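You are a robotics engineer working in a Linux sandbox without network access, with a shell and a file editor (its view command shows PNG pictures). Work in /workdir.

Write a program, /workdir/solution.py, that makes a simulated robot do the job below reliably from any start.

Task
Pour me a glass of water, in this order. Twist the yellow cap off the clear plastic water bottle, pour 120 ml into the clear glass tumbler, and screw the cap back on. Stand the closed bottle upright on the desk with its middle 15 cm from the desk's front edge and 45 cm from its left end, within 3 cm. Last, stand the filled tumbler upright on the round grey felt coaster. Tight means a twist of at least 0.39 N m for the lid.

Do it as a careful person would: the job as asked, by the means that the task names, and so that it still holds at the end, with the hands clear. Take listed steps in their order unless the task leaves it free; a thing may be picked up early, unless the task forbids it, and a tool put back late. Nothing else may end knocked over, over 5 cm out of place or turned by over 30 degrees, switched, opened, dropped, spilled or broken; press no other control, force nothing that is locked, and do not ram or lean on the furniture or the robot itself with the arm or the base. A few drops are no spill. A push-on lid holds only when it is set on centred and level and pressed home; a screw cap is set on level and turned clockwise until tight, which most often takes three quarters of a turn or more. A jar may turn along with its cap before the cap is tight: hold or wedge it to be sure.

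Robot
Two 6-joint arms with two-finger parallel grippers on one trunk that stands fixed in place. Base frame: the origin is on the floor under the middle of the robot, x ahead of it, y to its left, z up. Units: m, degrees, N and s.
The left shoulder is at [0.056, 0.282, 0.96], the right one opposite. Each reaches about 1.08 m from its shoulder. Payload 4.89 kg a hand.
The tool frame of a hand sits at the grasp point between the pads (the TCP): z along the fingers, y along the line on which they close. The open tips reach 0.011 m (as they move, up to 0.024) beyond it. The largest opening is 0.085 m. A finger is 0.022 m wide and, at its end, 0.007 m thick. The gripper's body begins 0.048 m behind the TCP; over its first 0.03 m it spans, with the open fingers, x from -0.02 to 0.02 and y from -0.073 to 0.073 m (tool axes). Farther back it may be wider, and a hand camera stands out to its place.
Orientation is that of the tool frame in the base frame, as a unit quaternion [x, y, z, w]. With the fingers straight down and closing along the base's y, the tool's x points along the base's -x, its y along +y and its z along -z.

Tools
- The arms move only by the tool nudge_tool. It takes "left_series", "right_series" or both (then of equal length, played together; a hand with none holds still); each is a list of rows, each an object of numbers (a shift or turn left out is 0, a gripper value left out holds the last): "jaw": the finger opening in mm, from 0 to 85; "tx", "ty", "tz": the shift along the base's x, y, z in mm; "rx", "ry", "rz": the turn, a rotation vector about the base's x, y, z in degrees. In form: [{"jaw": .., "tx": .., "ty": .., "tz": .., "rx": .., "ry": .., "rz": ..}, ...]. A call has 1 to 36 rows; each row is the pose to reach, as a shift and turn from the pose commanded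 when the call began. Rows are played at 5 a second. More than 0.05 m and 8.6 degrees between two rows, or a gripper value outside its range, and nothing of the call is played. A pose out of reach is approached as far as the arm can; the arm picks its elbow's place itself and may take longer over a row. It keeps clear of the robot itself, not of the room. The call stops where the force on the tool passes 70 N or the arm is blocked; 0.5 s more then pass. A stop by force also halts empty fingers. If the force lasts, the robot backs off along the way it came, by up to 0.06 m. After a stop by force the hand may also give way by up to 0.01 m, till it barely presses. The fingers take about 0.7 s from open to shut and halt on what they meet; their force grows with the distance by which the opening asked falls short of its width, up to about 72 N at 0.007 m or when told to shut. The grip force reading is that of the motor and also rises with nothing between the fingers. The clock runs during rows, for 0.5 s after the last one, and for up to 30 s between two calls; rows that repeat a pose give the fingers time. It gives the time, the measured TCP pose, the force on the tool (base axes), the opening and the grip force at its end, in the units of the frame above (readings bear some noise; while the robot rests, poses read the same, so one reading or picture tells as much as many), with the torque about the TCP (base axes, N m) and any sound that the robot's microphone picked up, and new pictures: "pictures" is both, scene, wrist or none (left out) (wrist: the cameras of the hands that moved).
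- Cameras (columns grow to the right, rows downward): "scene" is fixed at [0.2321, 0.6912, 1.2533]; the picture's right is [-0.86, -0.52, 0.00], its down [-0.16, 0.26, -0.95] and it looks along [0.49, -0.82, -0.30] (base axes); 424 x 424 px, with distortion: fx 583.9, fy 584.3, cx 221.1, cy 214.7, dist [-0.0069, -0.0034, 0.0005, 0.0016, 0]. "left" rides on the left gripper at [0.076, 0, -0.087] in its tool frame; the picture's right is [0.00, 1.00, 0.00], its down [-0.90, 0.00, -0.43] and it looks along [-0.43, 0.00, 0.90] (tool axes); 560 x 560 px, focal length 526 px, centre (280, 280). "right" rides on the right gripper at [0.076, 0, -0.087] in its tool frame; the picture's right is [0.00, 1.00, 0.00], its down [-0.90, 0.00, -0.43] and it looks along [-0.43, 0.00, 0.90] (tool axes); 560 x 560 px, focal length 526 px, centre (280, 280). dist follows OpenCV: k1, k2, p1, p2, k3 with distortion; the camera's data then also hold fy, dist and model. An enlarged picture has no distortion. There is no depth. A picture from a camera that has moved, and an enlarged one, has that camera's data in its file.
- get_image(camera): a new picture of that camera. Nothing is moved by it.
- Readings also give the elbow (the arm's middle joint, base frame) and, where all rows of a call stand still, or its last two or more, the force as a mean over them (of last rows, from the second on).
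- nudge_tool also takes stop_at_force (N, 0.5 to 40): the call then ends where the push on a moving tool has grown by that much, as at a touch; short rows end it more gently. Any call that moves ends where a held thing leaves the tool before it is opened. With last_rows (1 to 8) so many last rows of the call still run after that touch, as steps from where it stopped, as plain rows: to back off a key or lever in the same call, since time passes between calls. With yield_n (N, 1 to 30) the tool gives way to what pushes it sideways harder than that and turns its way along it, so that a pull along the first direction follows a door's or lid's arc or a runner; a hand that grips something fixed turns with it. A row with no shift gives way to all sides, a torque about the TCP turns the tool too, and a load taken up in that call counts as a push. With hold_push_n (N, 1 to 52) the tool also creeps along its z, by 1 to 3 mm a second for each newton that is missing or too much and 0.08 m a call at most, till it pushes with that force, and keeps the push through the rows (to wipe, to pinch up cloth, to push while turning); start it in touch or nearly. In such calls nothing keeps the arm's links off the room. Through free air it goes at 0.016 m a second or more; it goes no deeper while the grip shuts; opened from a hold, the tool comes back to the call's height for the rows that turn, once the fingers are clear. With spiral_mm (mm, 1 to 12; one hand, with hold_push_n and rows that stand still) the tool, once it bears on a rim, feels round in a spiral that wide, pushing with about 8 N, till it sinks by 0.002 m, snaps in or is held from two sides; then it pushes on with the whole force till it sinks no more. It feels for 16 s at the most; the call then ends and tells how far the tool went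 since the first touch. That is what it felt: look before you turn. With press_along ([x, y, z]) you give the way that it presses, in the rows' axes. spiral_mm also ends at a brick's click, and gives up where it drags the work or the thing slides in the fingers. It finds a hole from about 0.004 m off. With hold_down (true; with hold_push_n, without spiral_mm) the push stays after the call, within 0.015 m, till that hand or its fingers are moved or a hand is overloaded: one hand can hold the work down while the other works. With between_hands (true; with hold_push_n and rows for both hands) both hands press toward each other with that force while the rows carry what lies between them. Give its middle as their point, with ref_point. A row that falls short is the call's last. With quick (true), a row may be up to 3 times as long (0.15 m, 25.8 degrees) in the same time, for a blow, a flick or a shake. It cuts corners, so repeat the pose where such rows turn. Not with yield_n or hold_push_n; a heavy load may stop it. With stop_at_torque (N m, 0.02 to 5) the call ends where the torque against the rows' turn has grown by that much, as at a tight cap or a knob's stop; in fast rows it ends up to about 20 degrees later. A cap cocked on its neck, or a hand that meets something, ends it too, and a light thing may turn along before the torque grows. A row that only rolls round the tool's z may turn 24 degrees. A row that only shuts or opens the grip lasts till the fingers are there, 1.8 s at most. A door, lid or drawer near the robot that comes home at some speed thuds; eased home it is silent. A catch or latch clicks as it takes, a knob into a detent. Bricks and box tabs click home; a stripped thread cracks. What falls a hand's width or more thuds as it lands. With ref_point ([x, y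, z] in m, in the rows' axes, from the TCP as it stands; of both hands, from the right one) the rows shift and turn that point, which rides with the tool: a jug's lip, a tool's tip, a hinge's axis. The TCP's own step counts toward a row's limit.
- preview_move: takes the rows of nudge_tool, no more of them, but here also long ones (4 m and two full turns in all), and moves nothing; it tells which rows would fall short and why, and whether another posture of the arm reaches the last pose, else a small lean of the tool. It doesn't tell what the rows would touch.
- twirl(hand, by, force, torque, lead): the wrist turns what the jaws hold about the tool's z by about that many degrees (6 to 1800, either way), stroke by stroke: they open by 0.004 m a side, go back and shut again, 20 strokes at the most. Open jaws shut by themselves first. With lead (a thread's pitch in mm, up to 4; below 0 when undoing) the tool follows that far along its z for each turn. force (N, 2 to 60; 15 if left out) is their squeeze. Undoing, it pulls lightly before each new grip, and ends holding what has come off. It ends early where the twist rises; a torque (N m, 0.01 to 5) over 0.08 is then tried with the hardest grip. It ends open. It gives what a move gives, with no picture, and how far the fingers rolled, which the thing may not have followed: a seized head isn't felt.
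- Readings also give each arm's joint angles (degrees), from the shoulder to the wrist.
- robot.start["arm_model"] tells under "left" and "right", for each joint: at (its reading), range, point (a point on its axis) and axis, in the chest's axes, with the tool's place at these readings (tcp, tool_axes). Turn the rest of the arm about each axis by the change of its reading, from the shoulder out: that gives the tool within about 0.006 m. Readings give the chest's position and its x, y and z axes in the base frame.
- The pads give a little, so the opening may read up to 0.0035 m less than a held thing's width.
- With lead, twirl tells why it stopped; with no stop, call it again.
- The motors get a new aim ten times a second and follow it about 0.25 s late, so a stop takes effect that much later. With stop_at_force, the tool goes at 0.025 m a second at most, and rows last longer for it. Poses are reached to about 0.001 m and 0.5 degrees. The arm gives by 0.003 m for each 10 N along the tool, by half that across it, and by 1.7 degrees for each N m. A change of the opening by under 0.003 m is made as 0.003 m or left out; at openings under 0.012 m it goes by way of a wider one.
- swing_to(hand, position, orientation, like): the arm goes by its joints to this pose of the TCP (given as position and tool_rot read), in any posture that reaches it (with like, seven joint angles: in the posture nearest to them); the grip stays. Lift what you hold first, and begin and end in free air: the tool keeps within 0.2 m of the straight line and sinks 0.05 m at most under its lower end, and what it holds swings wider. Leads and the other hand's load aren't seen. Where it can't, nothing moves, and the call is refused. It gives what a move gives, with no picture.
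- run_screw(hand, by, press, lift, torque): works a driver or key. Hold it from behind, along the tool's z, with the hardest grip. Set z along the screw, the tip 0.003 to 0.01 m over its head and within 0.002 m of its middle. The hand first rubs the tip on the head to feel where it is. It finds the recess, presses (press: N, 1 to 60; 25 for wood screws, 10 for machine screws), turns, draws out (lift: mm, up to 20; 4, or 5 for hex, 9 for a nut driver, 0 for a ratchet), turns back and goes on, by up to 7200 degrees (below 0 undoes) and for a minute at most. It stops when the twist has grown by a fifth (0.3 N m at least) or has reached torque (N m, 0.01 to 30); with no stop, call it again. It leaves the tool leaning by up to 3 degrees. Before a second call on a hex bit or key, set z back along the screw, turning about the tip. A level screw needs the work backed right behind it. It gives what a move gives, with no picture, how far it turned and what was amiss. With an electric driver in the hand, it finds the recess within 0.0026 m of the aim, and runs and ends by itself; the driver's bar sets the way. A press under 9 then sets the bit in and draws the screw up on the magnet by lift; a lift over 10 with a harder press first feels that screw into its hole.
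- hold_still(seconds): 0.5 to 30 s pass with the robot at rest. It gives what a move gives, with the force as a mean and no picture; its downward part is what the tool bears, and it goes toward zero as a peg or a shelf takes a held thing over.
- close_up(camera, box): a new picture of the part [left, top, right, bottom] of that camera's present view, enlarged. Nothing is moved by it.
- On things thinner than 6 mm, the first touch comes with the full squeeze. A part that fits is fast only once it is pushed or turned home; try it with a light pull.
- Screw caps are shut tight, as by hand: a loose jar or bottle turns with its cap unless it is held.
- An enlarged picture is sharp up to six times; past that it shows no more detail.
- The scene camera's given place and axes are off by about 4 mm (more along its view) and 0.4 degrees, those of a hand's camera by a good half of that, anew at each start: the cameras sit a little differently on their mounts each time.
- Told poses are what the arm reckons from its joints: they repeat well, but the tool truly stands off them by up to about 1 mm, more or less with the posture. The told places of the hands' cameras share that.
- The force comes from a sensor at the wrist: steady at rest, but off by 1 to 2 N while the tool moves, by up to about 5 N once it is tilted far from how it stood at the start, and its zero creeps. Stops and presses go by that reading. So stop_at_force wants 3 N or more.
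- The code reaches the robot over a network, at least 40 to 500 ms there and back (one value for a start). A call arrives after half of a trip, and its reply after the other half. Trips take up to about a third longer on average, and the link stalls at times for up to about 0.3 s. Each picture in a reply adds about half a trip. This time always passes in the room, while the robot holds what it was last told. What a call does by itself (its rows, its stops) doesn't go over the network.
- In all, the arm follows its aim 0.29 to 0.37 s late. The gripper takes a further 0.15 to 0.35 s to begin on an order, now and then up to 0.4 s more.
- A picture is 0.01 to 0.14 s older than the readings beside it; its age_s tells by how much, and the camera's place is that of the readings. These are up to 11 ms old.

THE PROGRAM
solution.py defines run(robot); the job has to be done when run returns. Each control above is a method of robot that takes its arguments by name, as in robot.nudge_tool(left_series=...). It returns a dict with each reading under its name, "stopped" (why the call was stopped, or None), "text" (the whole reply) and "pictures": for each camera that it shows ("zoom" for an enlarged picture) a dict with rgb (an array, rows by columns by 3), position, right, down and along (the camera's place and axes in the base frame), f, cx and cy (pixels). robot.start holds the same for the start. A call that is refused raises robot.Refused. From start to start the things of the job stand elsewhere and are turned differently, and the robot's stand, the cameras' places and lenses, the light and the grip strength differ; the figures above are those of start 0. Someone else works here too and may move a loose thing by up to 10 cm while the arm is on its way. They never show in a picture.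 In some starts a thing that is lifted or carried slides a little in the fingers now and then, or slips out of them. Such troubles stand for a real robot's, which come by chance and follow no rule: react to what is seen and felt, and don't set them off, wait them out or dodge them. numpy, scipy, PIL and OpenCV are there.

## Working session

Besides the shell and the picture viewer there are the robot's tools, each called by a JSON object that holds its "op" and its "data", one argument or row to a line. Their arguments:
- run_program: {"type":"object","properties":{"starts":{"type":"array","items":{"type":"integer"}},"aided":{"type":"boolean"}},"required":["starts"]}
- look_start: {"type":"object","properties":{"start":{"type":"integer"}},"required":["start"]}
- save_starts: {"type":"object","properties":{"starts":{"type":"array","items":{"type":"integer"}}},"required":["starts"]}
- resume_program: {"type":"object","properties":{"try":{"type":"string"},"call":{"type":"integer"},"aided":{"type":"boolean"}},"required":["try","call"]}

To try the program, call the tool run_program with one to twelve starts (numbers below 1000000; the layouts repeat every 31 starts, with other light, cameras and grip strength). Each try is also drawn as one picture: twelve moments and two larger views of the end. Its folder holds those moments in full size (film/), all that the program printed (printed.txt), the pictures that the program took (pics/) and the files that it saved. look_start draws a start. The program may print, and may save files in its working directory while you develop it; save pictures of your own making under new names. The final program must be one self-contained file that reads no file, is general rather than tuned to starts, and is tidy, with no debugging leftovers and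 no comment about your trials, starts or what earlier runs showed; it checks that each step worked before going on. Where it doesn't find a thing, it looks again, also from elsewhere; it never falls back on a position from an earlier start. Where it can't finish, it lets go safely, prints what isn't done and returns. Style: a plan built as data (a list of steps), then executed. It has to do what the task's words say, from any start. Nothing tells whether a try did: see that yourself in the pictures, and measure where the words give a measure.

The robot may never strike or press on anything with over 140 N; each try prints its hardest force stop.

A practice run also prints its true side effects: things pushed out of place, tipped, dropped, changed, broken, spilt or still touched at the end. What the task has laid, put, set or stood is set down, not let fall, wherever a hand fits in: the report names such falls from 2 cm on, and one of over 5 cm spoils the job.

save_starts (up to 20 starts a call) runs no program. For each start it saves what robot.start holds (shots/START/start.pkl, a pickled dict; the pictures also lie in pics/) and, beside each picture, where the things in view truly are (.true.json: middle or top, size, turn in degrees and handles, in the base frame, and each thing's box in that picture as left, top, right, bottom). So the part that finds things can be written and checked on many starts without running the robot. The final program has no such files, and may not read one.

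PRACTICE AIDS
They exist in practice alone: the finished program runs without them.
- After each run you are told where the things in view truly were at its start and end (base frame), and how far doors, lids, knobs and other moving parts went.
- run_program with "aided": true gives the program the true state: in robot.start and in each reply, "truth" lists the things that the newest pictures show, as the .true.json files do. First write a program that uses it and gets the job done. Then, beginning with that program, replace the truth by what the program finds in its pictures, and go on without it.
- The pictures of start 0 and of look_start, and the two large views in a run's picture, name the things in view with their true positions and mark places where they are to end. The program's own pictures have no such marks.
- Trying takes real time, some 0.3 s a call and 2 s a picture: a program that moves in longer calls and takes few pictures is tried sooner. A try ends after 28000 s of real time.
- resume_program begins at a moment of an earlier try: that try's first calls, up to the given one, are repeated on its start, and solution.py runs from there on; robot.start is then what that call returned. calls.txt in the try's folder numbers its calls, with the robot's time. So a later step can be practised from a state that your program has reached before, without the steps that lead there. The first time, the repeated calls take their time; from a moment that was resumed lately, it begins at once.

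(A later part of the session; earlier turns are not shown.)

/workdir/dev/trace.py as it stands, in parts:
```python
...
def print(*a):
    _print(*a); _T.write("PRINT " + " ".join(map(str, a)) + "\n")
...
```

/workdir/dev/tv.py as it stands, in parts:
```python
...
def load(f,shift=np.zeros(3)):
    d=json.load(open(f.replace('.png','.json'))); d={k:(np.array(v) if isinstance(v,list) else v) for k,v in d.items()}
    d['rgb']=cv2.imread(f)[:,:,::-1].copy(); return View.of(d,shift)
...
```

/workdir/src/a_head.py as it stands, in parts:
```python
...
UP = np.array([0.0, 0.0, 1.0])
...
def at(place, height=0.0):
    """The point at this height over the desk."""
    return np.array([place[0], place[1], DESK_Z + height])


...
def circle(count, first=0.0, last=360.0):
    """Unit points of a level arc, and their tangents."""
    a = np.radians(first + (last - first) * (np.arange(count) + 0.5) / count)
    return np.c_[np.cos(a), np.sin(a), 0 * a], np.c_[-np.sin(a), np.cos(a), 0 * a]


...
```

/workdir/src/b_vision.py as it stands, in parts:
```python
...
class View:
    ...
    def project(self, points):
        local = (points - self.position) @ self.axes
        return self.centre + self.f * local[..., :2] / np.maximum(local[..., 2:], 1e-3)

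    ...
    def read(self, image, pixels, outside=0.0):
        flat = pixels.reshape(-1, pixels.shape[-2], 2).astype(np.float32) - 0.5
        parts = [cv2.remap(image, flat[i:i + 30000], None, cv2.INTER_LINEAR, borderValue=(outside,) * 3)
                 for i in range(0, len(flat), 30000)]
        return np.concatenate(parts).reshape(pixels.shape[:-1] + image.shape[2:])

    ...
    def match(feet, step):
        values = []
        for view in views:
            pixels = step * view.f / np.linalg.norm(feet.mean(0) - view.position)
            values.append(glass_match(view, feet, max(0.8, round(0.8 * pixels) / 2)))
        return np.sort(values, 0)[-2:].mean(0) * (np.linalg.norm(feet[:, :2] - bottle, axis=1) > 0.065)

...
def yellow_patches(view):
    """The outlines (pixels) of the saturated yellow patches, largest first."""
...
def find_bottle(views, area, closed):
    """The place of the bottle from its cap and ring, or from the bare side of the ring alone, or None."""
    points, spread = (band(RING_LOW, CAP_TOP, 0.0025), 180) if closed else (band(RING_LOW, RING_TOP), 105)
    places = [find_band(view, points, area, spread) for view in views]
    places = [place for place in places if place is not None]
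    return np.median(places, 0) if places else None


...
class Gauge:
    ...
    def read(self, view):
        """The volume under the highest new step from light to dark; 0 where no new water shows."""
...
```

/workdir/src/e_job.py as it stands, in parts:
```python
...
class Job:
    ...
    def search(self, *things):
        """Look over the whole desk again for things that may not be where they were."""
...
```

```bash
cd /workdir; grep -n "cap slid\|PRINT\|touch\|# seat\|# tight" runs/020_start213/trace.txt | cut -c1-200; echo; awk '/^(24[0-9]|25[0-9]|26[0-9]|27[0-9]) t=/,0' runs/020_start213/trace.txt | head -90 | cut -c1-260
```

```text
75:PRINT The bottle stands elsewhere; planning anew.
125:   # cap slid -0.0014
296:PRINT Could not pour the water: forced.
553:PRINT The tumbler holds 120 ml.
582:   # cap slid 0.0232
584:   # touch 0.0048
606:   # cap slid -0.0033
608:   # touch 0.0088
610:   # seat -0.0031 (-0.0007 -0.0007)
622:   # cap slid -0.0033
624:   # touch 0.0087
626:   # seat -0.0031 (-0.0009 -0.0011)
631:PRINT Could not screw the cap back on: the cap did not catch the thread.
682:PRINT The bottle stands elsewhere; planning anew.
711:PRINT The bottle stands elsewhere; planning anew.
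740:PRINT The bottle stands elsewhere; planning anew.
767:PRINT The bottle stands elsewhere; planning anew.
768:PRINT Could not screw the cap back on: the bottle could not be taken.
812:PRINT The bottle stands elsewhere; planning anew.
839:PRINT The bottle stands elsewhere; planning anew.
868:PRINT The bottle stands elsewhere; planning anew.
895:PRINT The bottle stands elsewhere; planning anew.
896:PRINT Could not screw the cap back on: the bottle could not be taken.
939:PRINT The bottle stands elsewhere; planning anew.
967:PRINT The bottle stands elsewhere; planning anew.
995:PRINT The bottle stands elsewhere; planning anew.
1023:PRINT The bottle stands elsewhere; planning anew.
1024:PRINT Could not screw the cap back on: the bottle could not be taken.
1025:PRINT Could not put everything down: there is no free spot for the cap.
1026:PRINT Not done: screw the cap back on; stand the bottle at its place; stand the tumbler on the coaster; see that all stands as asked.

240 t=327.0 [1134] nudge  r n=6  p=[0.823, -0.2997, 1.0603] j6=26.3 w=0.0304 F=[1.4, 2.8, -0.2] M=[-0.23, 0.07, 0.02]
241 t=331.3 [1147] nudge  r n=18  p=[0.7967, -0.0574, 1.0595] j6=87.0 w=0.0304 F=[-0.6, -0.2, -0.8] M=[0.02, -0.09, 0.01]
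242 t=332.6 [1149] nudge  r n=3  p=[0.7967, -0.0576, 1.0595] j6=87.0 w=0.0304 F=[-0.4, -0.3, -0.5] M=[0.03, -0.05, 0.02]
243 t=333.7 [1152] nudge  r n=2  p=[0.7962, -0.0575, 1.0353] j6=87.5 w=0.0304 F=[-0.2, 0.2, -0.5] M=[-0.04, -0.03, 0.01]
244 t=None [1153] get_i {'camera': 'right'}
      T water bottle [0.784, -0.021, 0.856] tilt 0 yaw 13.0 z [0.75, 0.963]
      T lid [0.796, -0.056, 1.044] tilt 1 yaw 83.0 z [1.037, 1.051]
245 t=335.8 [1157] nudge  r n=6  p=[0.7962, -0.0573, 1.0355] j6=-12.8 w=0.0304 F=[-0.4, 0.0, -0.7] M=[0.0, -0.05, 0.01]
246 t=338.1 [1162] nudge  r n=5  p=[0.796, -0.0578, 1.0354] j6=-92.8 w=0.0299 F=[-0.2, -0.2, -0.6] M=[0.02, -0.04, 0.0]
247 t=339.4 [1164] nudge  r n=3  p=[0.7697, 0.0177, 1.0343] j6=-87.6 w=0.0299 F=[-0.3, -0.1, -0.9] M=[0.03, -0.04, 0.02]
248 t=None [1166] get_i {'camera': 'right'}
      T water bottle [0.785, -0.021, 0.856] tilt 0 yaw 13.0 z [0.75, 0.963]
      T lid [0.77, 0.017, 1.047] tilt 1 yaw -96.0 z [1.04, 1.054]
   # neck ((0.7842 -0.0201) (0.7854 -0.0233))
249 t=341.5 [1172] nudge  r n=6  p=[0.7701, 0.0172, 1.0345] j6=-164.7 w=0.0299 F=[-0.1, 0.0, -0.8] M=[0.0, -0.03, 0.01]
250 t=342.8 [1175] nudge  r n=3  p=[0.7869, -0.0191, 0.9998] j6=-168.2 w=0.0299 F=[-0.6, 0.3, -0.7] M=[-0.05, -0.09, 0.01]
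251 t=None [1177] get_i {'camera': 'right'}
      T lid [0.787, -0.019, 1.013] tilt 1 yaw -18.0 z [1.006, 1.02]
   # patch (((0.0232) 0.0002) ((-0.0485) 0.0015))
   # cap slid 0.0232
252 t=347.0 [1188] nudge {'stop_at_force': 5.0} r n=18  p=[0.787, -0.0205, 0.9566] j6=-168.3 w=0.0299 F=[-0.2, 0.2, 0.4] M=[-0.07, -0.08, 0.01] STOP stopped in row 17 (right hand): the force on the tool changed by as much as was asked; the commanded pose now l
   # touch 0.0048
253 t=348.8 [1191] nudge  r n=2 49.2 p=[0.7859, -0.0198, 0.9565] j6=-168.2 w=0.0492 F=[-0.7, 0.5, -0.5] M=[-0.07, -0.1, 0.0]
254 t=349.9 [1193] nudge  r n=2  p=[0.7874, -0.0196, 0.9564] j6=-168.2 w=0.0492 F=[-0.6, 0.5, -0.6] M=[-0.08, -0.09, 0.01]
255 t=351.2 [1196] nudge  r n=3  p=[0.7874, -0.0195, 0.9564] j6=-167.6 w=0.0492 F=[-0.3, 0.5, -0.7] M=[-0.07, -0.05, 0.01]
256 t=352.7 [1199] nudge {'stop_at_force': 6.0} r n=4  p=[0.7869, -0.0204, 0.9751] j6=-167.8 w=0.0492 F=[-0.5, 0.0, -0.8] M=[0.0, -0.09, -0.01]
257 t=355.0 [1203] nudge  r n=2 23.7 p=[0.7869, -0.0201, 0.9755] j6=-167.8 w=0.0329 F=[0.0, 0.4, -0.5] M=[0.04, -0.05, -0.01]
258 t=356.8 [1207] nudge  r n=2 49.2 p=[0.7869, -0.0201, 0.9755] j6=-167.8 w=0.0499 F=[-0.2, -0.2, -0.7] M=[0.02, -0.05, 0.0]
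259 t=357.9 [1210] nudge  r n=2  p=[0.7848, -0.0216, 0.975] j6=-168.2 w=0.0499 F=[-0.5, 0.4, -0.2] M=[-0.05, -0.08, -0.01]
260 t=359.8 [1214] nudge  r n=6  p=[0.785, -0.0216, 0.9751] j6=-69.0 w=0.0499 F=[-0.6, 0.2, -0.6] M=[-0.03, -0.09, 0.0]
261 t=361.5 [1219] nudge  r n=5  p=[0.7844, -0.0214, 0.9751] j6=10.2 w=0.0499 F=[-0.1, -0.1, -0.7] M=[0.01, -0.03, -0.01]
262 t=362.5 [1221] nudge {'stop_at_force': 6.0} r n=1  p=[0.7845, -0.0215, 0.9749] j6=10.1 w=0.0499 F=[-0.1, 0.0, -0.9] M=[0.0, 0.0, -0.01]
263 t=365.0 [1226] nudge  r n=2 23.7 p=[0.7852, -0.0214, 0.9752] j6=10.0 w=0.0324 F=[0.6, 2.2, 2.1] M=[0.03, -0.03, -0.01]
264 t=366.1 [1228] hold_ {'seconds': 0.5} L[-4.12, -4.11, 3.88] R[0.5, 2.33, 2.02]
265 t=372.8 [1248] nudge {'stop_at_torque': 0.2, 'hold_push_n': 5} r n=20  p=[0.7853, -0.0227, 0.9748] j6=149.8 w=0.0324 F=[-0.4, -1.5, 5.5] M=[-0.09, -0.05, 0.0]
266 t=374.7 [1252] nudge {'stop_at_force': 6.0} r n=6  p=[0.7854, -0.0219, 0.9887] j6=150.0 w=0.0324 F=[-0.2, 0.4, -1.1] M=[-0.08, -0.04, -0.02]
267 t=376.6 [1256] nudge  r n=6  p=[0.7853, -0.022, 0.9885] j6=50.5 w=0.0324 F=[-0.9, 0.5, -0.9] M=[-0.07, -0.13, -0.01]
268 t=378.5 [1260] nudge  r n=6  p=[0.7853, -0.0221, 0.9888] j6=-68.4 w=0.0324 F=[-0.4, 0.2, -0.7] M=[-0.03, -0.06, 0.0]
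269 t=380.4 [1264] nudge  r n=6  p=[0.7855, -0.0217, 0.9887] j6=-168.3 w=0.0324 F=[-0.3, 0.4, -0.4] M=[-0.06, -0.06, 0.0]
270 t=381.5 [1267] nudge  r n=2  p=[0.7845, -0.0212, 1.0001] j6=-168.2 w=0.0324 F=[-0.5, 0.3, -1.5] M=[-0.05, -0.08, 0.0]
271 t=None [1269] get_i {'camera': 'right'}
      T lid [0.782, -0.021, 0.988] tilt 29 yaw 156.0 z [0.972, 1.005]
   # patch (((-0.0033) 0.0012) ((-0.0528) 0.0017))
   # cap slid -0.0033
272 t=383.7 [1274] nudge {'stop_at_force': 5.0} r n=9  p=[0.7843, -0.0214, 0.9871] j6=-167.6 w=0.0324 F=[-1.0, 0.2, 0.2] M=[-0.07, -0.07, 0.01] STOP stopped in row 7 (right hand): the force on the tool changed by as much as was asked; the commanded pose now li
   # touch 0.0088
273 t=387.4 [1284] nudge {'hold_push_n': 8, 'spiral_mm': 5} r n=5  p=[0.7841, -0.0224, 0.9752] j6=-167.7 w=0.0329 F=[-1.2, -0.6, 0.8] M=[-0.04, -0.04, 0.03] STOP stopped in row 5 (right hand): it sank and bears again, or is held from two sides; the commanded p
   # seat -0.0031 (-0.0007 -0.0007)
274 t=388.5 [1287] hold_ {'seconds': 0.5} L[-2.18, -2.11, 3.15] R[-1.04, -0.53, 0.76]
275 t=394.9 [1306] nudge {'stop_at_torque': 0.2, 'hold_push_n': 5} r n=23  p=[0.7848, -0.021, 0.9751] j6=-9.0 w=0.0329 F=[-0.5, 2.6, 6.4] M=[0.05, -0.11, 0.01]
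276 t=401.5 [1324] nudge {'stop_at_torque': 0.2, 'hold_push_n': 5} r n=23  p=[0.7841, -0.0234, 0.975] j6=149.8 w=0.0329 F=[2.0, 1.7, 7.4] M=[-0.11, -0.09, 0.0]
277 t=403.4 [1328] nudge {'stop_at_force': 6.0} r n=6  p=[0.784, -0.0245, 0.9875] j6=149.9 w=0.0329 F=[-0.3, 0.1, -0.9] M=[-0.01, -0.04, -0.01]
278 t=405.3 [1332] nudge  r n=6  p=[0.7843, -0.0244, 0.9877] j6=50.8 w=0.0329 F=[-0.2, 0.1, -0.5] M=[-0.01, -0.05, 0.0]
279 t=407.2 [1336] nudge  r n=6  p=[0.7838, -0.0241, 0.9876] j6=-68.9 w=0.0329 F=[-0.1, 0.5, -0.8] M=[-0.09, -0.03, -0.01]
280 t=409.1 [1339] nudge  r n=6  p=[0.7838, -0.024, 0.9878] j6=-168.1 w=0.0324 F=[0.0, 0.3, -1.0] M=[-0.05, -0.01, -0.01]
281 t=410.2 [1342] nudge  r n=2  p=[0.7846, -0.0222, 0.9993] j6=-168.0 w=0.0324 F=[-0.2, 0.1, -1.3] M=[-0.02, -0.03, -0.02]
282 t=None [1344] get_i {'camera': 'right'}
      T lid [0.782, -0.022, 0.988] tilt 29 yaw 156.0 z [0.972, 1.004]
   # patch (((-0.0033) 0.0012) ((-0.0523) 0.0017))
   # cap slid -0.0033
283 t=412.5 [1348] nudge {'stop_at_force': 5.0} r n=9  p=[0.7844, -0.0224, 0.987] j6=-168.4 w=0.0324 F=[-0.6, 0.6, 0.3] M=[-0.13, 0.01, 0.02] STOP stopped in row 7 (right hand): the force on the tool changed by as much as was asked; the commanded pose now lies
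   # touch 0.0087
284 t=415.4 [1353] nudge {'hold_push_n': 8, 'spiral_mm': 5} r n=5  p=[0.7839, -0.0228, 0.9752] j6=-168.4 w=0.0324 F=[-0.2, -0.6, 1.2] M=[0.03, -0.02, 0.02] STOP stopped in row 5 (right hand): it sank and bears again, or is held from two sides; the commanded po
   # seat -0.0031 (-0.0009 -0.0011)
285 t=416.4 [1355] hold_ {'seconds': 0.5} L[-3.69, -1.95, 2.77] R[-0.08, -0.49, 0.9]
286 t=423.4 [1374] nudge {'stop_at_torque': 0.2, 'hold_push_n': 5} r n=23  p=[0.7843, -0.0213, 0.9752] j6=-9.1 w=0.0324 F=[1.6, 3.6, 4.1] M=[-0.01, -0.11, 0.02]
287 t=430.4 [1395] nudge {'stop_at_torque': 0.2, 'hold_push_n': 5} r n=23  p=[0.7844, -0.0236, 0.9753] j6=149.8 w=0.0324 F=[1.7, 3.0, 4.8] M=[-0.11, -0.04, 0.0]
288 t=432.3 [1402] nudge {'stop_at_force': 6.0} r n=6  p=[0.7832, -0.0245, 0.9878] j6=150.0 w=0.0324 F=[0.2, 0.3, -0.9] M=[-0.05, 0.02, -0.01]
PRINT Could not screw the cap back on: the cap did not catch the thread.
289 t=434.0 [1406] nudge  l n=2 85.0 p=[0.7837, -0.02, 0.8404] j6=0.3 w=0.0849 F=[-3.6, -2.6, 2.7] M=[0.26, 0.34, 0.67]
290 t=437.3 [1413] nudge  l n=13  p=[0.6385, 0.0684, 1.0595] j6=-4.4 w=0.0849 F=[-3.3, -2.0, 1.7] M=[0.23, 0.08, 0.54]
291 t=439.8 [1419] nudge  l n=9  p=[0.5, 0.3293, 1.1496] j6=-10.1 w=0.0849 F=[-2.7, -3.0, 2.1] M=[0.24, 0.12, 0.46]
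292 t=441.1 [1422] nudge  r n=3  p=[0.7839, -0.024, 1.0611] j6=149.6 w=0.0324 F=[0.5, 0.0, -1.2] M=[-0.01, 0.06, -0.01]
293 t=444.4 [1429] nudge  r n=13  p=[0.6358, -0.1834, 1.1068] j6=72.8 w=0.0324 F=[0.2, 0.5, -0.9] M=[-0.07, 0.02, 0.01]
294 t=447.9 [1437] nudge  r n=13  p=[0.5, -0.33, 1.1498] j6=-5.7 w=0.0324 F=[-0.1, 0.3, -0.4] M=[-0.05, 0.0, -0.01]
295 t=450.0 [1442] nudge  l n=7  p=[0.5202, 0.1202, 1.1502] j6=16.0 w=0.0849 F=[-2.9, -2.3, 2.0] M=[0.19, 0.05, 0.33]
296 t=None [1444] get_i {'camera': 'left'}
      T lid [0.503, -0.33, 1.138] tilt 29 yaw -32.0 z [1.122, 1.154]
297 t=452.4 [1449] nudge  l n=8  p=[0.5199, 0.3802, 1.1501] j6=-12.2 w=0.0849 F=[-2.0, -3.9, 2.2] M=[0.31, 0.15, 0.52]
298 t=None [1450] get_i {'camera': 'left'}
      T lid [0.503, -0.329, 1.138] tilt 29 yaw -32.0 z [1.121, 1.154]
299 t=453.9 [1453] nudge  l n=3  p=[0.5005, 0.3297, 1.1497] j6=-9.6 w=0.0849 F=[-2.4, -2.7, 1.8] M=[0.2, 0.1, 0.41]
300 t=456.4 [1459] nudge  r n=9  p=[0.6798, -0.0996, 1.1994] j6=16.0 w=0.0324 F=[-0.2, 0.0, -0.8] M=[-0.02, -0.05, -0.01]
301 t=None [1460] get_i {'camera': 'right'}
      T lid [0.682, -0.099, 1.188] tilt 29 yaw -31.0 z [1.171, 1.204]
302 t=458.8 [1465] nudge  r n=8  p=[0.6805, -0.3606, 1.2008] j6=-6.7 w=0.0324 F=[0.2, 0.2, -0.9] M=[-0.04, 0.02, 0.0]
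303 t=None [1466] get_i {'camera': 'right'}
      T lid [0.683, -0.36, 1.189] tilt 29 yaw -32.0 z [1.173, 1.206]
304 t=461.0 [1470] nudge  r n=6  p=[0.4997, -0.3295, 1.1495] j6=-5.7 w=0.0324 F=[0.1, -0.1, -0.6] M=[0.01, 0.0, 0.01]
   # found bottle (0.7846 -0.0219)
```

```bash
cd /workdir; grep -h "cap slid" runs/01[5-8]*/trace.txt runs/020*/trace.txt | awk '{print $4}' | sort -n | tr '\n' ' '; echo; grep -h "# touch" runs/01[6-8]*/trace.txt | awk '{print $3}' | sort -n | tr '\n' ' '; echo;  grep -H "# seat" runs/01[5-8]*/trace.txt runs/020*/trace.txt
```

```text
-0.0033 -0.0033 -0.0014 -0.0014 -0.0014 -0.0013 -0.0013 -0.0012 -0.0012 -0.0012 -0.0011 -0.0011 -0.0011 -0.0010 -0.0009 -0.0009 -0.0009 -0.0009 -0.0008 -0.0008 -0.0008 -0.0008 -0.0007 -0.0006 -0.0006 -0.0005 -0.0005 -0.0005 -0.0004 -0.0004 -0.0004 -0.0004 -0.0004 -0.0003 -0.0003 -0.0003 -0.0003 -0.0003 -0.0003 -0.0002 -0.0002 -0.0002 -0.0002 -0.0002 -0.0001 -0.0001 -0.0001 -0.0000 -0.0000 0.0000 0.0000 0.0000 0.0001 0.0001 0.0002 0.0002 0.0002 0.0003 0.0003 0.0003 0.0003 0.0003 0.0003 0.0003 0.0004 0.0004 0.0004 0.0004 0.0004 0.0004 0.0004 0.0005 0.0005 0.0006 0.0006 0.0007 0.0007 0.0008 0.0008 0.0009 0.0010 0.0010 0.0013 0.0015 0.0018 0.0021 0.0022 0.0027 0.0038 0.0046 0.0064 0.0065 0.0067 0.0076 0.0079 0.0080 0.0081 0.0095 0.0106 0.0124 0.0135 0.0155 0.0232 
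-0.0007 -0.0007 -0.0007 -0.0006 -0.0005 -0.0005 -0.0004 -0.0004 -0.0002 -0.0001 -0.0001 -0.0000 0.0001 0.0001 0.0002 0.0002 0.0002 0.0003 0.0003 0.0005 0.0005 0.0005 0.0005 0.0005 0.0005 0.0006 0.0006 0.0006 0.0006 0.0008 0.0009 0.0009 0.0016 0.0019 0.0060 0.0062 
runs/016_start23/trace.txt:   # seat -0.0004 (-0.0012 0.0008)
runs/017_start106/trace.txt:   # seat -0.0003 (-0.0021 0.0003)
runs/020_start201/trace.txt:   # seat 0.0071 (0.0006 -0.0001)
runs/020_start212/trace.txt:   # seat 0.0010 (-0.0023 -0.0018)
runs/020_start213/trace.txt:   # seat -0.0031 (-0.0007 -0.0007)
runs/020_start213/trace.txt:   # seat -0.0031 (-0.0009 -0.0011)
```

```bash
cd /workdir; cat dev/capslide.py | head -40; python3 - <<'E'
import re,numpy as np
# lid truth vs last right tcp
last=None
for l in open('runs/020_start213/trace.txt'):
    m=re.match(r'(\d+) t=(\S+).* r n=\d+ .*?p=(\[[^\]]*\])',l)
    if m: last=(m.group(1),m.group(2),np.array(eval(m.group(3))))
    m=re.search(r'T lid (\[[^\]]*\]) tilt (\S+)',l)
    if m and last:
        c=np.array(eval(m.group(1))); d=c-last[2]
        if np.linalg.norm(d)<0.05: print(last[0],last[1],d.round(4),m.group(2))
E
```

```text
import sys,re,numpy as np
for run in sys.argv[1:]:
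    p=None; out=[]; w=1
    for l in open(run+'/trace.txt'):
        m=re.search(r'^(\d+) t=(\S+).* r n=.*p=\[(.*?)\].* w=(\S+)',l)
        if m: p=np.array(eval(m[3])); w=float(m[4]); n=m[1]
        m=re.search(r'T lid \[(.*?)\] tilt (\S+)',l)
        if m and w<0.034:
            d=np.array(eval(m[1]))-p; s=f'{n}:{np.round(d*1000).astype(int).tolist()}/{np.linalg.norm(d)*1000:.0f} t{m[2]}'
            if not out or out[-1]!=s: out.append(s)
    print(run,'  '.join(out))
79 142.8 [ 0.0004  0.0006 -0.012 ] 1
84 158.0 [ 0.0054  0.0109 -0.004 ] 66
143 217.9 [-0.0003  0.0006 -0.0074] 0
149 226.4 [-0.0006  0.001  -0.0025] 0
151 228.8 [-0.0009  0.0008  0.0046] 1
153 230.9 [-0.0008  0.0003  0.0043] 1
167 261.6 [-0.0037 -0.0056  0.0037] 66
243 333.7 [-0.0002  0.0015  0.0087] 1
247 339.4 [ 0.0003 -0.0007  0.0127] 1
250 342.8 [0.0001 0.0001 0.0132] 1
270 381.5 [-0.0025  0.0002 -0.0121] 29
281 410.2 [-0.0026  0.0002 -0.0113] 29
294 447.9 [ 0.003   0.     -0.0118] 29
294 447.9 [ 0.003   0.001  -0.0118] 29
300 456.4 [ 0.0022  0.0006 -0.0114] 29
302 458.8 [ 0.0025  0.0006 -0.0118] 29
304 461.0 [ 0.0033 -0.0005 -0.0115] 28
304 461.0 [ 0.0033  0.0005 -0.0115] 28
318 483.0 [ 0.0016  0.0005 -0.0128] 28
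320 485.6 [ 0.0023  0.     -0.0137] 27
322 487.7 [ 0.002  -0.0001 -0.013 ] 28
322 487.7 [ 0.002  -0.0011 -0.013 ] 28
322 487.7 [ 0.002  -0.0001 -0.013 ] 28
336 508.3 [ 0.0017  0.     -0.0135] 28
338 510.8 [ 0.002   0.001  -0.0128] 28
340 512.8 [ 0.0028 -0.0005 -0.0127] 28
340 512.8 [ 0.0028 -0.0005 -0.0137] 28
340 512.8 [ 0.0028 -0.0005 -0.0137] 28
354 533.3 [ 0.0015 -0.0002 -0.0123] 28
356 535.8 [ 0.0023  0.0011 -0.0131] 28
358 537.8 [ 0.002   0.0002 -0.0136] 28
372 558.3 [ 0.0014  0.0003 -0.0137] 28
374 560.8 [ 0.0025  0.0009 -0.0104] 31
376 562.8 [ 0.0021 -0.0004 -0.0086] 36
376 562.8 [ 0.0021  0.0006 -0.0086] 36
382 571.4 [ 0.0021  0.0006 -0.0065] 41
384 573.9 [ 0.0032  0.0001 -0.0068] 41
386 576.0 [ 0.003   0.0004 -0.0068] 41
400 598.4 [ 0.002   0.0003 -0.0059] 41
402 600.8 [ 0.0025  0.0006 -0.0063] 41
404 602.9 [ 0.0027  0.0004 -0.0069] 42
418 623.5 [ 0.0021  0.0007 -0.0066] 41
420 626.0 [ 0.0027  0.0006 -0.0064] 41
422 628.2 [ 0.0028 -0.0007 -0.0063] 41
422 628.2 [ 0.0028 -0.0007 -0.0073] 41
422 628.2 [ 0.0028 -0.0007 -0.0073] 42
436 648.7 [ 0.0023  0.0004 -0.0063] 41
438 651.1 [ 0.002   0.0001 -0.0064] 41
440 653.3 [ 0.0031  0.0003 -0.0069] 41
454 673.8 [ 0.0029  0.     -0.006 ] 41
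456 676.2 [ 0.0023  0.0002 -0.0062] 41
458 678.3 [ 0.0029  0.0001 -0.0072] 41
464 687.0 [ 0.0022  0.0008 -0.0059] 44
466 689.5 [ 0.0026  0.0002 -0.0059] 43
468 691.5 [ 0.0032 -0.0001 -0.0052] 48
482 713.8 [ 0.0026  0.0005 -0.005 ] 49
484 716.2 [ 0.0025  0.0007 -0.0042] 48
486 718.3 [ 0.0027 -0.0001 -0.0046] 48
486 718.3 [ 0.0027 -0.0001 -0.0046] 49
500 738.8 [ 0.0021  0.0005 -0.0047] 48
502 741.3 [ 0.0023  0.0003 -0.0049] 48
504 743.3 [ 0.0034 -0.0001 -0.0027] 56
504 743.3 [ 0.0034  0.0009 -0.0027] 56
518 764.2 [ 0.0023  0.0007 -0.0029] 56
520 766.6 [ 0.0027  0.     -0.0025] 58
522 768.7 [ 0.0028  0.0001 -0.0026] 58
522 768.7 [ 0.0028  0.0001 -0.0026] 58
536 789.3 [ 0.0024  0.0002 -0.0026] 59
538 791.8 [ 0.0019  0.0002 -0.0025] 58
```

```bash
cd /workdir; ls runs/020_start213/pics | sed -n 1,400p | tr '\n' ' ' | cut -c1-3000; cat dev/tv.py dev/t10.py dev/mont.py
```

```text
000_left.json 000_left.png 000_right.json 000_right.png 000_scene.json 000_scene.png 008_left.json 008_left.png 010_left.json 010_left.png 014_right.json 014_right.png 016_right.json 016_right.png 020_left.json 020_left.png 022_left.json 022_left.png 026_right.json 026_right.png 028_right.json 028_right.png 033_right.json 033_right.png 035_right.json 035_right.png 037_right.json 037_right.png 052_left.json 052_left.png 054_left.json 054_left.png 059_left.json 059_left.png 062_left.json 062_left.png 064_left.json 064_left.png 081_right.json 081_right.png 086_right.json 086_right.png 100_right.json 100_right.png 107_right.json 107_right.png 108_right.json 108_right.png 109_zoom.json 109_zoom.png 115_zoom.json 115_zoom.png 117_zoom.json 117_zoom.png 119_zoom.json 119_zoom.png 121_zoom.json 121_zoom.png 123_zoom.json 123_zoom.png 125_zoom.json 125_zoom.png 127_zoom.json 127_zoom.png 129_zoom.json 129_zoom.png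 132_zoom.json 132_zoom.png 134_zoom.json 134_zoom.png 136_zoom.json 136_zoom.png 138_zoom.json 138_zoom.png 140_zoom.json 140_zoom.png 142_zoom.json 142_zoom.png 144_zoom.json 144_zoom.png 146_zoom.json 146_zoom.png 148_zoom.json 148_zoom.png 151_zoom.json 151_zoom.png 153_zoom.json 153_zoom.png 155_zoom.json 155_zoom.png 157_zoom.json 157_zoom.png 159_zoom.json 159_zoom.png 173_left.json 173_left.png 175_left.json 175_left.png 178_right.json 178_right.png 180_right.json 180_right.png 184_left.json 184_left.png 186_left.json 186_left.png 188_left.json 188_left.png 198_right.json 198_right.png 199_right.json 199_right.png 200_zoom.json 200_zoom.png 206_zoom.json 206_zoom.png 208_zoom.json 208_zoom.png 210_zoom.json 210_zoom.png 212_zoom.json 212_zoom.png 214_zoom.json 214_zoom.png 217_zoom.json 217_zoom.png 219_zoom.json 219_zoom.png 221_zoom.json 221_zoom.png 223_zoom.json 223_zoom.png 225_zoom.json 225_zoom.png 227_zoom.json 227_zoom.png 229_zoom.json 229_zoom.png 231_zoom.json 231_zoom.png 233_zoom.json 233_zoom.png 235_zoom.json 235_zoom.png 237_zoom.json 237_zoom.png 241_zoom.json 241_zoom.png 243_zoom.json 243_zoom.png 245_zoom.json 245_zoom.png 247_zoom.json 247_zoom.png 249_zoom.json 249_zoom.png 251_zoom.json 251_zoom.png 253_zoom.json 253_zoom.png 255_zoom.json 255_zoom.png 257_zoom.json 257_zoom.png 259_zoom.json 259_zoom.png 261_zoom.json 261_zoom.png 265_zoom.json 265_zoom.png 279_right.json 279_right.png 283_right.json 283_right.png 287_right.json 287_right.png 309_right.json 309_right.png 321_right.json 321_right.png 336_left.json 336_left.png 338_left.json 338_left.png 342_right.json 342_right.png 344_right.json 344_right.png 347_left.json 347_left.png 349_left.json 349_left.png 351_left.json 351_left.png 355_left.json 355_left.png 358_left.json 358_left.png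 361_right.json 361_right.png 363_right.json 363_right.png 366_left.json 366_left.png 368_left.json 368_left.png 370_left.json 370_left.png 374_left.json 374_left.png 376_left.json 376_left.png 380_right.json 380_right.png 382_right.json 382_right.png 385_left.json 385_left.png
import sys,json,time,glob
def note(*a): pass
exec(''.join(open(f).read() for f in sorted(glob.glob('/workdir/src/[a-e]_*.py'))))
np.set_printoptions(precision=1,suppress=True,linewidth=200)
def load(f,shift=np.zeros(3)):
    d=json.load(open(f.replace('.png','.json'))); d={k:(np.array(v) if isinstance(v,list) else v) for k,v in d.items()}
    d['rgb']=cv2.imread(f)[:,:,::-1].copy(); return View.of(d,shift)
def truth(i):
    T={}
    for c in ['scene','left','right']:
        for t in json.load(open(f'/workdir/shots/{i%31}/pics/000_{c}.true.json'))['things']: T.setdefault(t['name'],np.array(t.get('centre',t.get('top')))[:2])
    return T
from tv import *
import re
vec=lambda s:np.array([float(x) for x in s.replace(',',' ').split()])
def walk(run):
    """yield (file, camera, state) for each picture in the order of the trace"""
    fs=sorted(f for f in glob.glob(f'/workdir/runs/{run}/pics/*.png') if '/000_' not in f)
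    L=open(f'/workdir/runs/{run}/trace.txt').read().split('\n'); st={'shift':{}}; k=0
    for m in re.finditer(r'# shift (\w+) \((.*?)\)','\n'.join(L)): st['shift'][m[1]]=vec(m[2])
    for i,l in enumerate(L):
        m=re.search(r' ([lr]) n=.*p=\[(.*?)\] j6=(\S+) w=(\S+)',l)
        if m: st[m[1]]=vec(m[2]); st[m[1]+'w']=float(m[4]); st[m[1]+'j']=float(m[3])
        if re.match(r'\d+ t=None',l):
            j=i+1
            while L[j].startswith('      T'):
                m=re.match(r' +T (.*?) \[(.*?)\] tilt (\S+)',L[j]); st[m[1]]=vec(m[2]); j+=1
            cam='left' if 'left' in l else 'right'
            yield fs[k],cam,st; k+=1
if __name__=='__main__':
  for run in sys.argv[1:]:
    out=[]
    for f,cam,st in walk(run):
        if cam=='right' and 'zoom' not in f:
            v=load(f).in_tool(st['shift']['right']); s=cap_slide(v)
            if st['rw']<0.034: out.append(f"{17.7-np.linalg.norm(st['lid']-st['r'])*1000:.1f}/{np.nan if s is None else s*1000:.1f}")
            elif s is not None: out.append(f'FALSE {f[-13:]} {s:.4f}')
    print(run,'  '.join(out))
import sys
from PIL import Image, ImageDraw
out=sys.argv[1]; cols=int(sys.argv[2]); sz=int(sys.argv[3]); fs=sys.argv[4:]
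W=Image.new('RGB',(cols*sz,((len(fs)+cols-1)//cols)*sz))
for i,f in enumerate(fs):
    im=Image.open(f).convert('RGB'); k=sz/max(im.size); im=im.resize((int(im.size[0]*k),int(im.size[1]*k)),Image.LANCZOS)
    ImageDraw.Draw(im).text((3,3),'/'.join(f.split('/')[-3:]).replace('pics/',''),fill=(0,255,255))
    W.paste(im,((i%cols)*sz,(i//cols)*sz))
W.save(out)
```

```bash
cd /workdir; python3 dev/mont.py /tmp/m.png 3 520 runs/020_start213/pics/{347_left,349_left,351_left,184_left,186_left,188_left}.png; sed -n 660,685p runs/020_start213/trace.txt | cut -c1-220
```

```text
307 t=467.1 [1484] nudge  l n=6  p=[0.7194, 0.0196, 0.9004] j6=0.2 w=0.0849 F=[-4.0, -2.5, 3.5] M=[0.31, 0.45, 0.7]
308 t=None [1486] get_i {'camera': 'left'}
   # found bottle (0.7878 -0.0229)
309 t=468.8 [1489] nudge  l n=4  p=[0.7876, -0.0233, 0.9001] j6=0.2 w=0.0849 F=[-3.2, -3.0, 3.3] M=[0.29, 0.4, 0.69]
310 t=None [1490] get_i {'camera': 'left'}
   # found bottle None
311 t=472.0 [1495] nudge  l n=12  p=[0.6397, 0.0666, 1.0602] j6=-4.7 w=0.0849 F=[-3.4, -2.3, 2.4] M=[0.3, 0.17, 0.59]
312 t=474.5 [1500] nudge  l n=9  p=[0.4996, 0.3295, 1.1501] j6=-10.1 w=0.0849 F=[-2.9, -2.9, 1.9] M=[0.24, 0.07, 0.45]
313 t=476.6 [1504] nudge  l n=7  p=[0.5205, 0.1204, 1.1494] j6=15.9 w=0.0849 F=[-2.3, -2.9, 1.9] M=[0.24, 0.11, 0.39]
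314 t=None [1505] get_i {'camera': 'left'}
315 t=479.1 [1511] nudge  l n=8  p=[0.5201, 0.3797, 1.151] j6=-11.8 w=0.0849 F=[-1.9, -2.2, 2.6] M=[0.17, 0.19, 0.3]
316 t=None [1512] get_i {'camera': 'left'}
      T lid [0.503, -0.329, 1.138] tilt 28 yaw -31.0 z [1.122, 1.155]
317 t=480.5 [1516] nudge  l n=3  p=[0.5002, 0.3304, 1.1489] j6=-9.9 w=0.0849 F=[-3.1, -2.7, 1.9] M=[0.23, 0.08, 0.42]
318 t=483.0 [1522] nudge  r n=9  p=[0.6794, -0.0995, 1.1998] j6=16.5 w=0.0313 F=[-0.4, -0.1, -0.7] M=[0.0, -0.06, 0.0]
319 t=None [1523] get_i {'camera': 'right'}
      T lid [0.681, -0.099, 1.187] tilt 28 yaw -32.0 z [1.171, 1.202]
320 t=485.6 [1530] nudge  r n=8  p=[0.6807, -0.361, 1.2007] j6=-7.3 w=0.0313 F=[-0.2, 0.3, -0.7] M=[-0.06, -0.02, 0.0]
321 t=None [1532] get_i {'camera': 'right'}
      T lid [0.683, -0.361, 1.187] tilt 27 yaw -32.0 z [1.171, 1.203]
322 t=487.7 [1536] nudge  r n=6  p=[0.5, -0.3289, 1.149] j6=-5.5 w=0.0313 F=[0.1, 0.3, -0.6] M=[-0.04, 0.0, -0.01]
   # found bottle (0.7845 -0.0219)
PRINT The bottle stands elsewhere; planning anew.
   # plan ()
323 t=490.2 [1543] nudge  l n=9  p=[0.6393, 0.0669, 1.0602] j6=-4.6 w=0.0849 F=[-3.5, -2.6, 2.3] M=[0.3, 0.15, 0.65]
324 t=None [1544] get_i {'camera': 'left'}
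```

View /tmp/m.png

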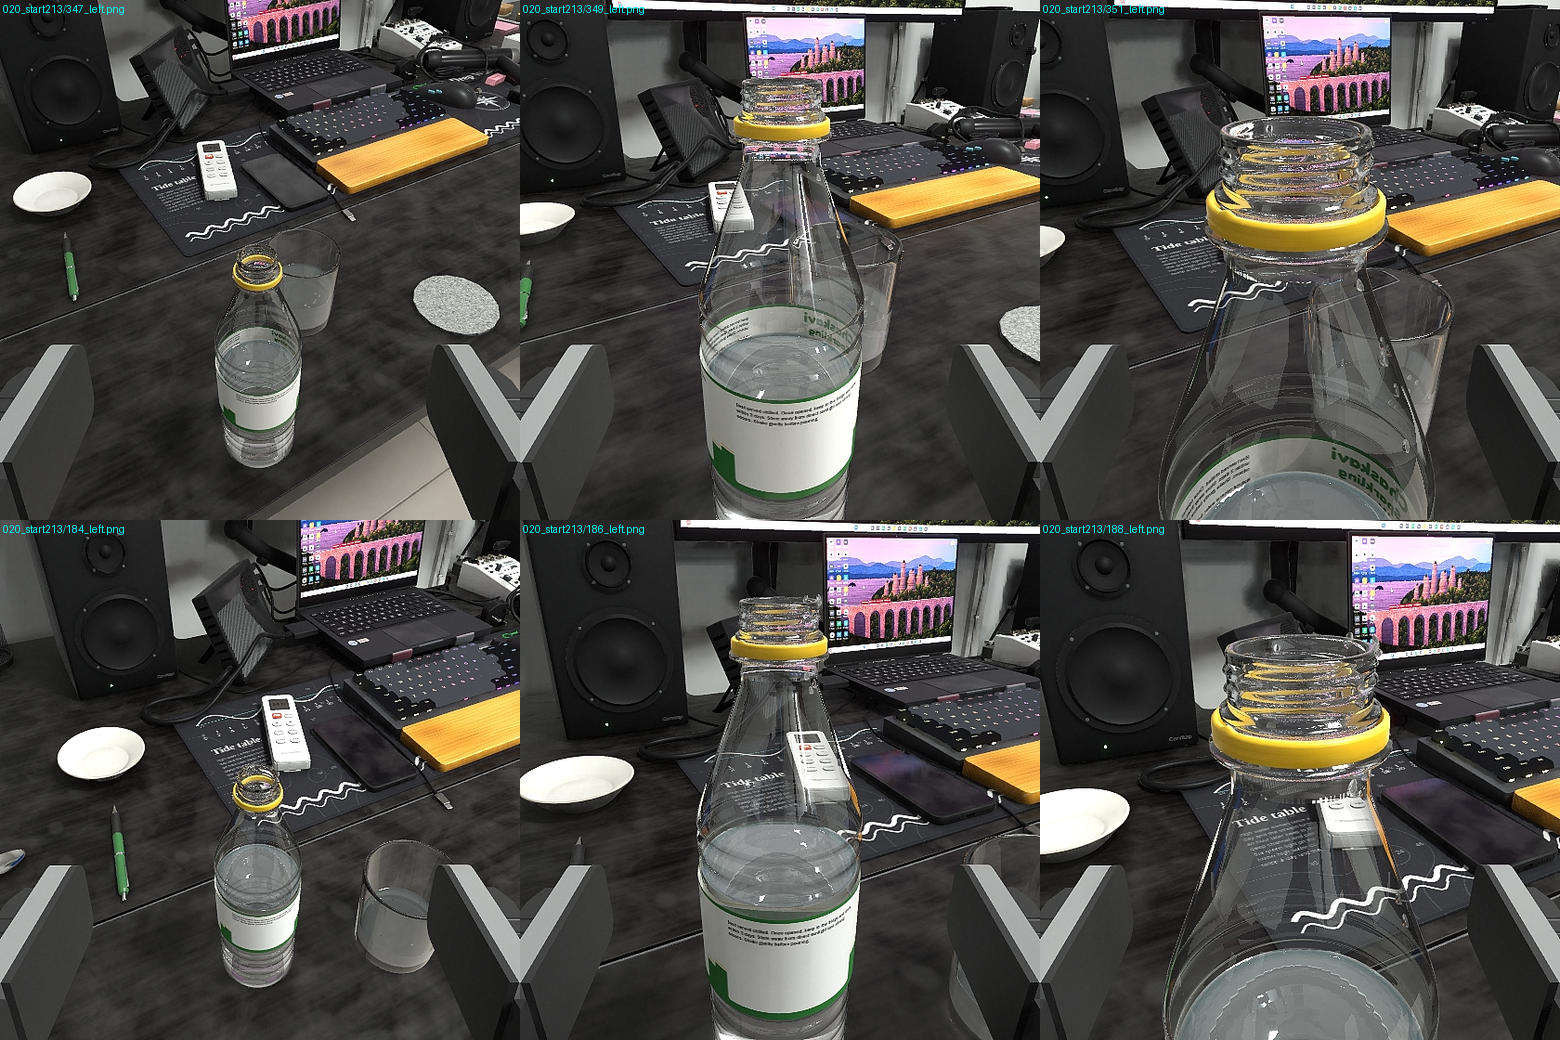

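```bash
cd /workdir/dev; cat > t31.py <<'E'
from tv import *
f='/workdir/runs/020_start213/pics/351_left.png'
v=load(f)
for p in yellow_patches(v): print(p.min(0),p.max(0))
r,g,b=cv2.split(cv2.GaussianBlur(v.rgb.astype(np.float32),(0,0),0.8))
hue=(g-b)/np.maximum(r-b,1)
for name,sl in (('ring',np.s_[245:265,240:330]),('ringR',np.s_[220:240,362:370]),('rest',np.s_[215:240,420:540]),('restL',np.s_[235:260,385:400])):
    print(name,v.rgb[sl].reshape(-1,3).mean(0),np.percentile(hue[sl],[1,10,50,90,99])*100, np.percentile((g/r)[sl],[1,10,50,90,99])*100)
# profile of the bottle from 349
v=load('/workdir/runs/020_start213/pics/186_left.png')
im=cv2.resize(v.rgb[:,:,::-1],None,fx=3,fy=3,interpolation=cv2.INTER_CUBIC)
import re
L=open('/workdir/runs/020_start213/trace.txt').read()
sh=np.array([float(x) for x in re.findall(r'# shift left \((.*?)\)',L)[-1].split()])
v=load('/workdir/runs/020_start213/pics/186_left.png',sh)
pl=find_bottle([v],(0,2,-1,1),False); print(pl*1000)
side=np.cross(UP,(at(pl)-v.position)*[1,1,0]); side/=np.linalg.norm(side)
for h in np.arange(0.16,0.215,0.005):
    for rr in (0.0125,0.0155,0.02,0.025):
        for s in (1,-1):
            px=v.project(at(pl,h)+s*rr*side)*3; cv2.circle(im,tuple(px.astype(int).tolist()),2,(0,0,255) if rr==0.0155 else (255,255,0),-1)
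    cv2.putText(im,f'{h*1000:.0f}',(int(px[0])+10,int(px[1])),0,0.5,(0,255,0))
cv2.imwrite('/tmp/m.png',cv2.resize(im[200:900,550:1150],None,fx=1.5,fy=1.5))
E
python3 t31.py
```

```text
[179.5 194.5] [559.5 275.5]
[217.5 156.5] [288.5 174.5]
[245.5 186.5] [283.5 191.5]
[214.5 187.5] [229.5 197.5]
ring [175.2 140.   31.4] [72.8 73.4 74.8 77.3 84.1] [77.5 78.  78.8 82.  88.7]
ringR [249.3 225.2  86. ] [ 74.4  75.6  83.4  99.8 100.2] [ 81.3  81.7  87.7  99.9 100.1]
rest [244.6 196.1  90.5] [13.5 61.2 69.5 73.4 78. ] [70.  73.2 81.1 84.5 93.5]
restL [194.1 136.9  54.8] [53.5 54.7 57.1 64.  65.4] [61.3 64.2 68.2 75.6 77.9]
[934.1 -19.4]
```

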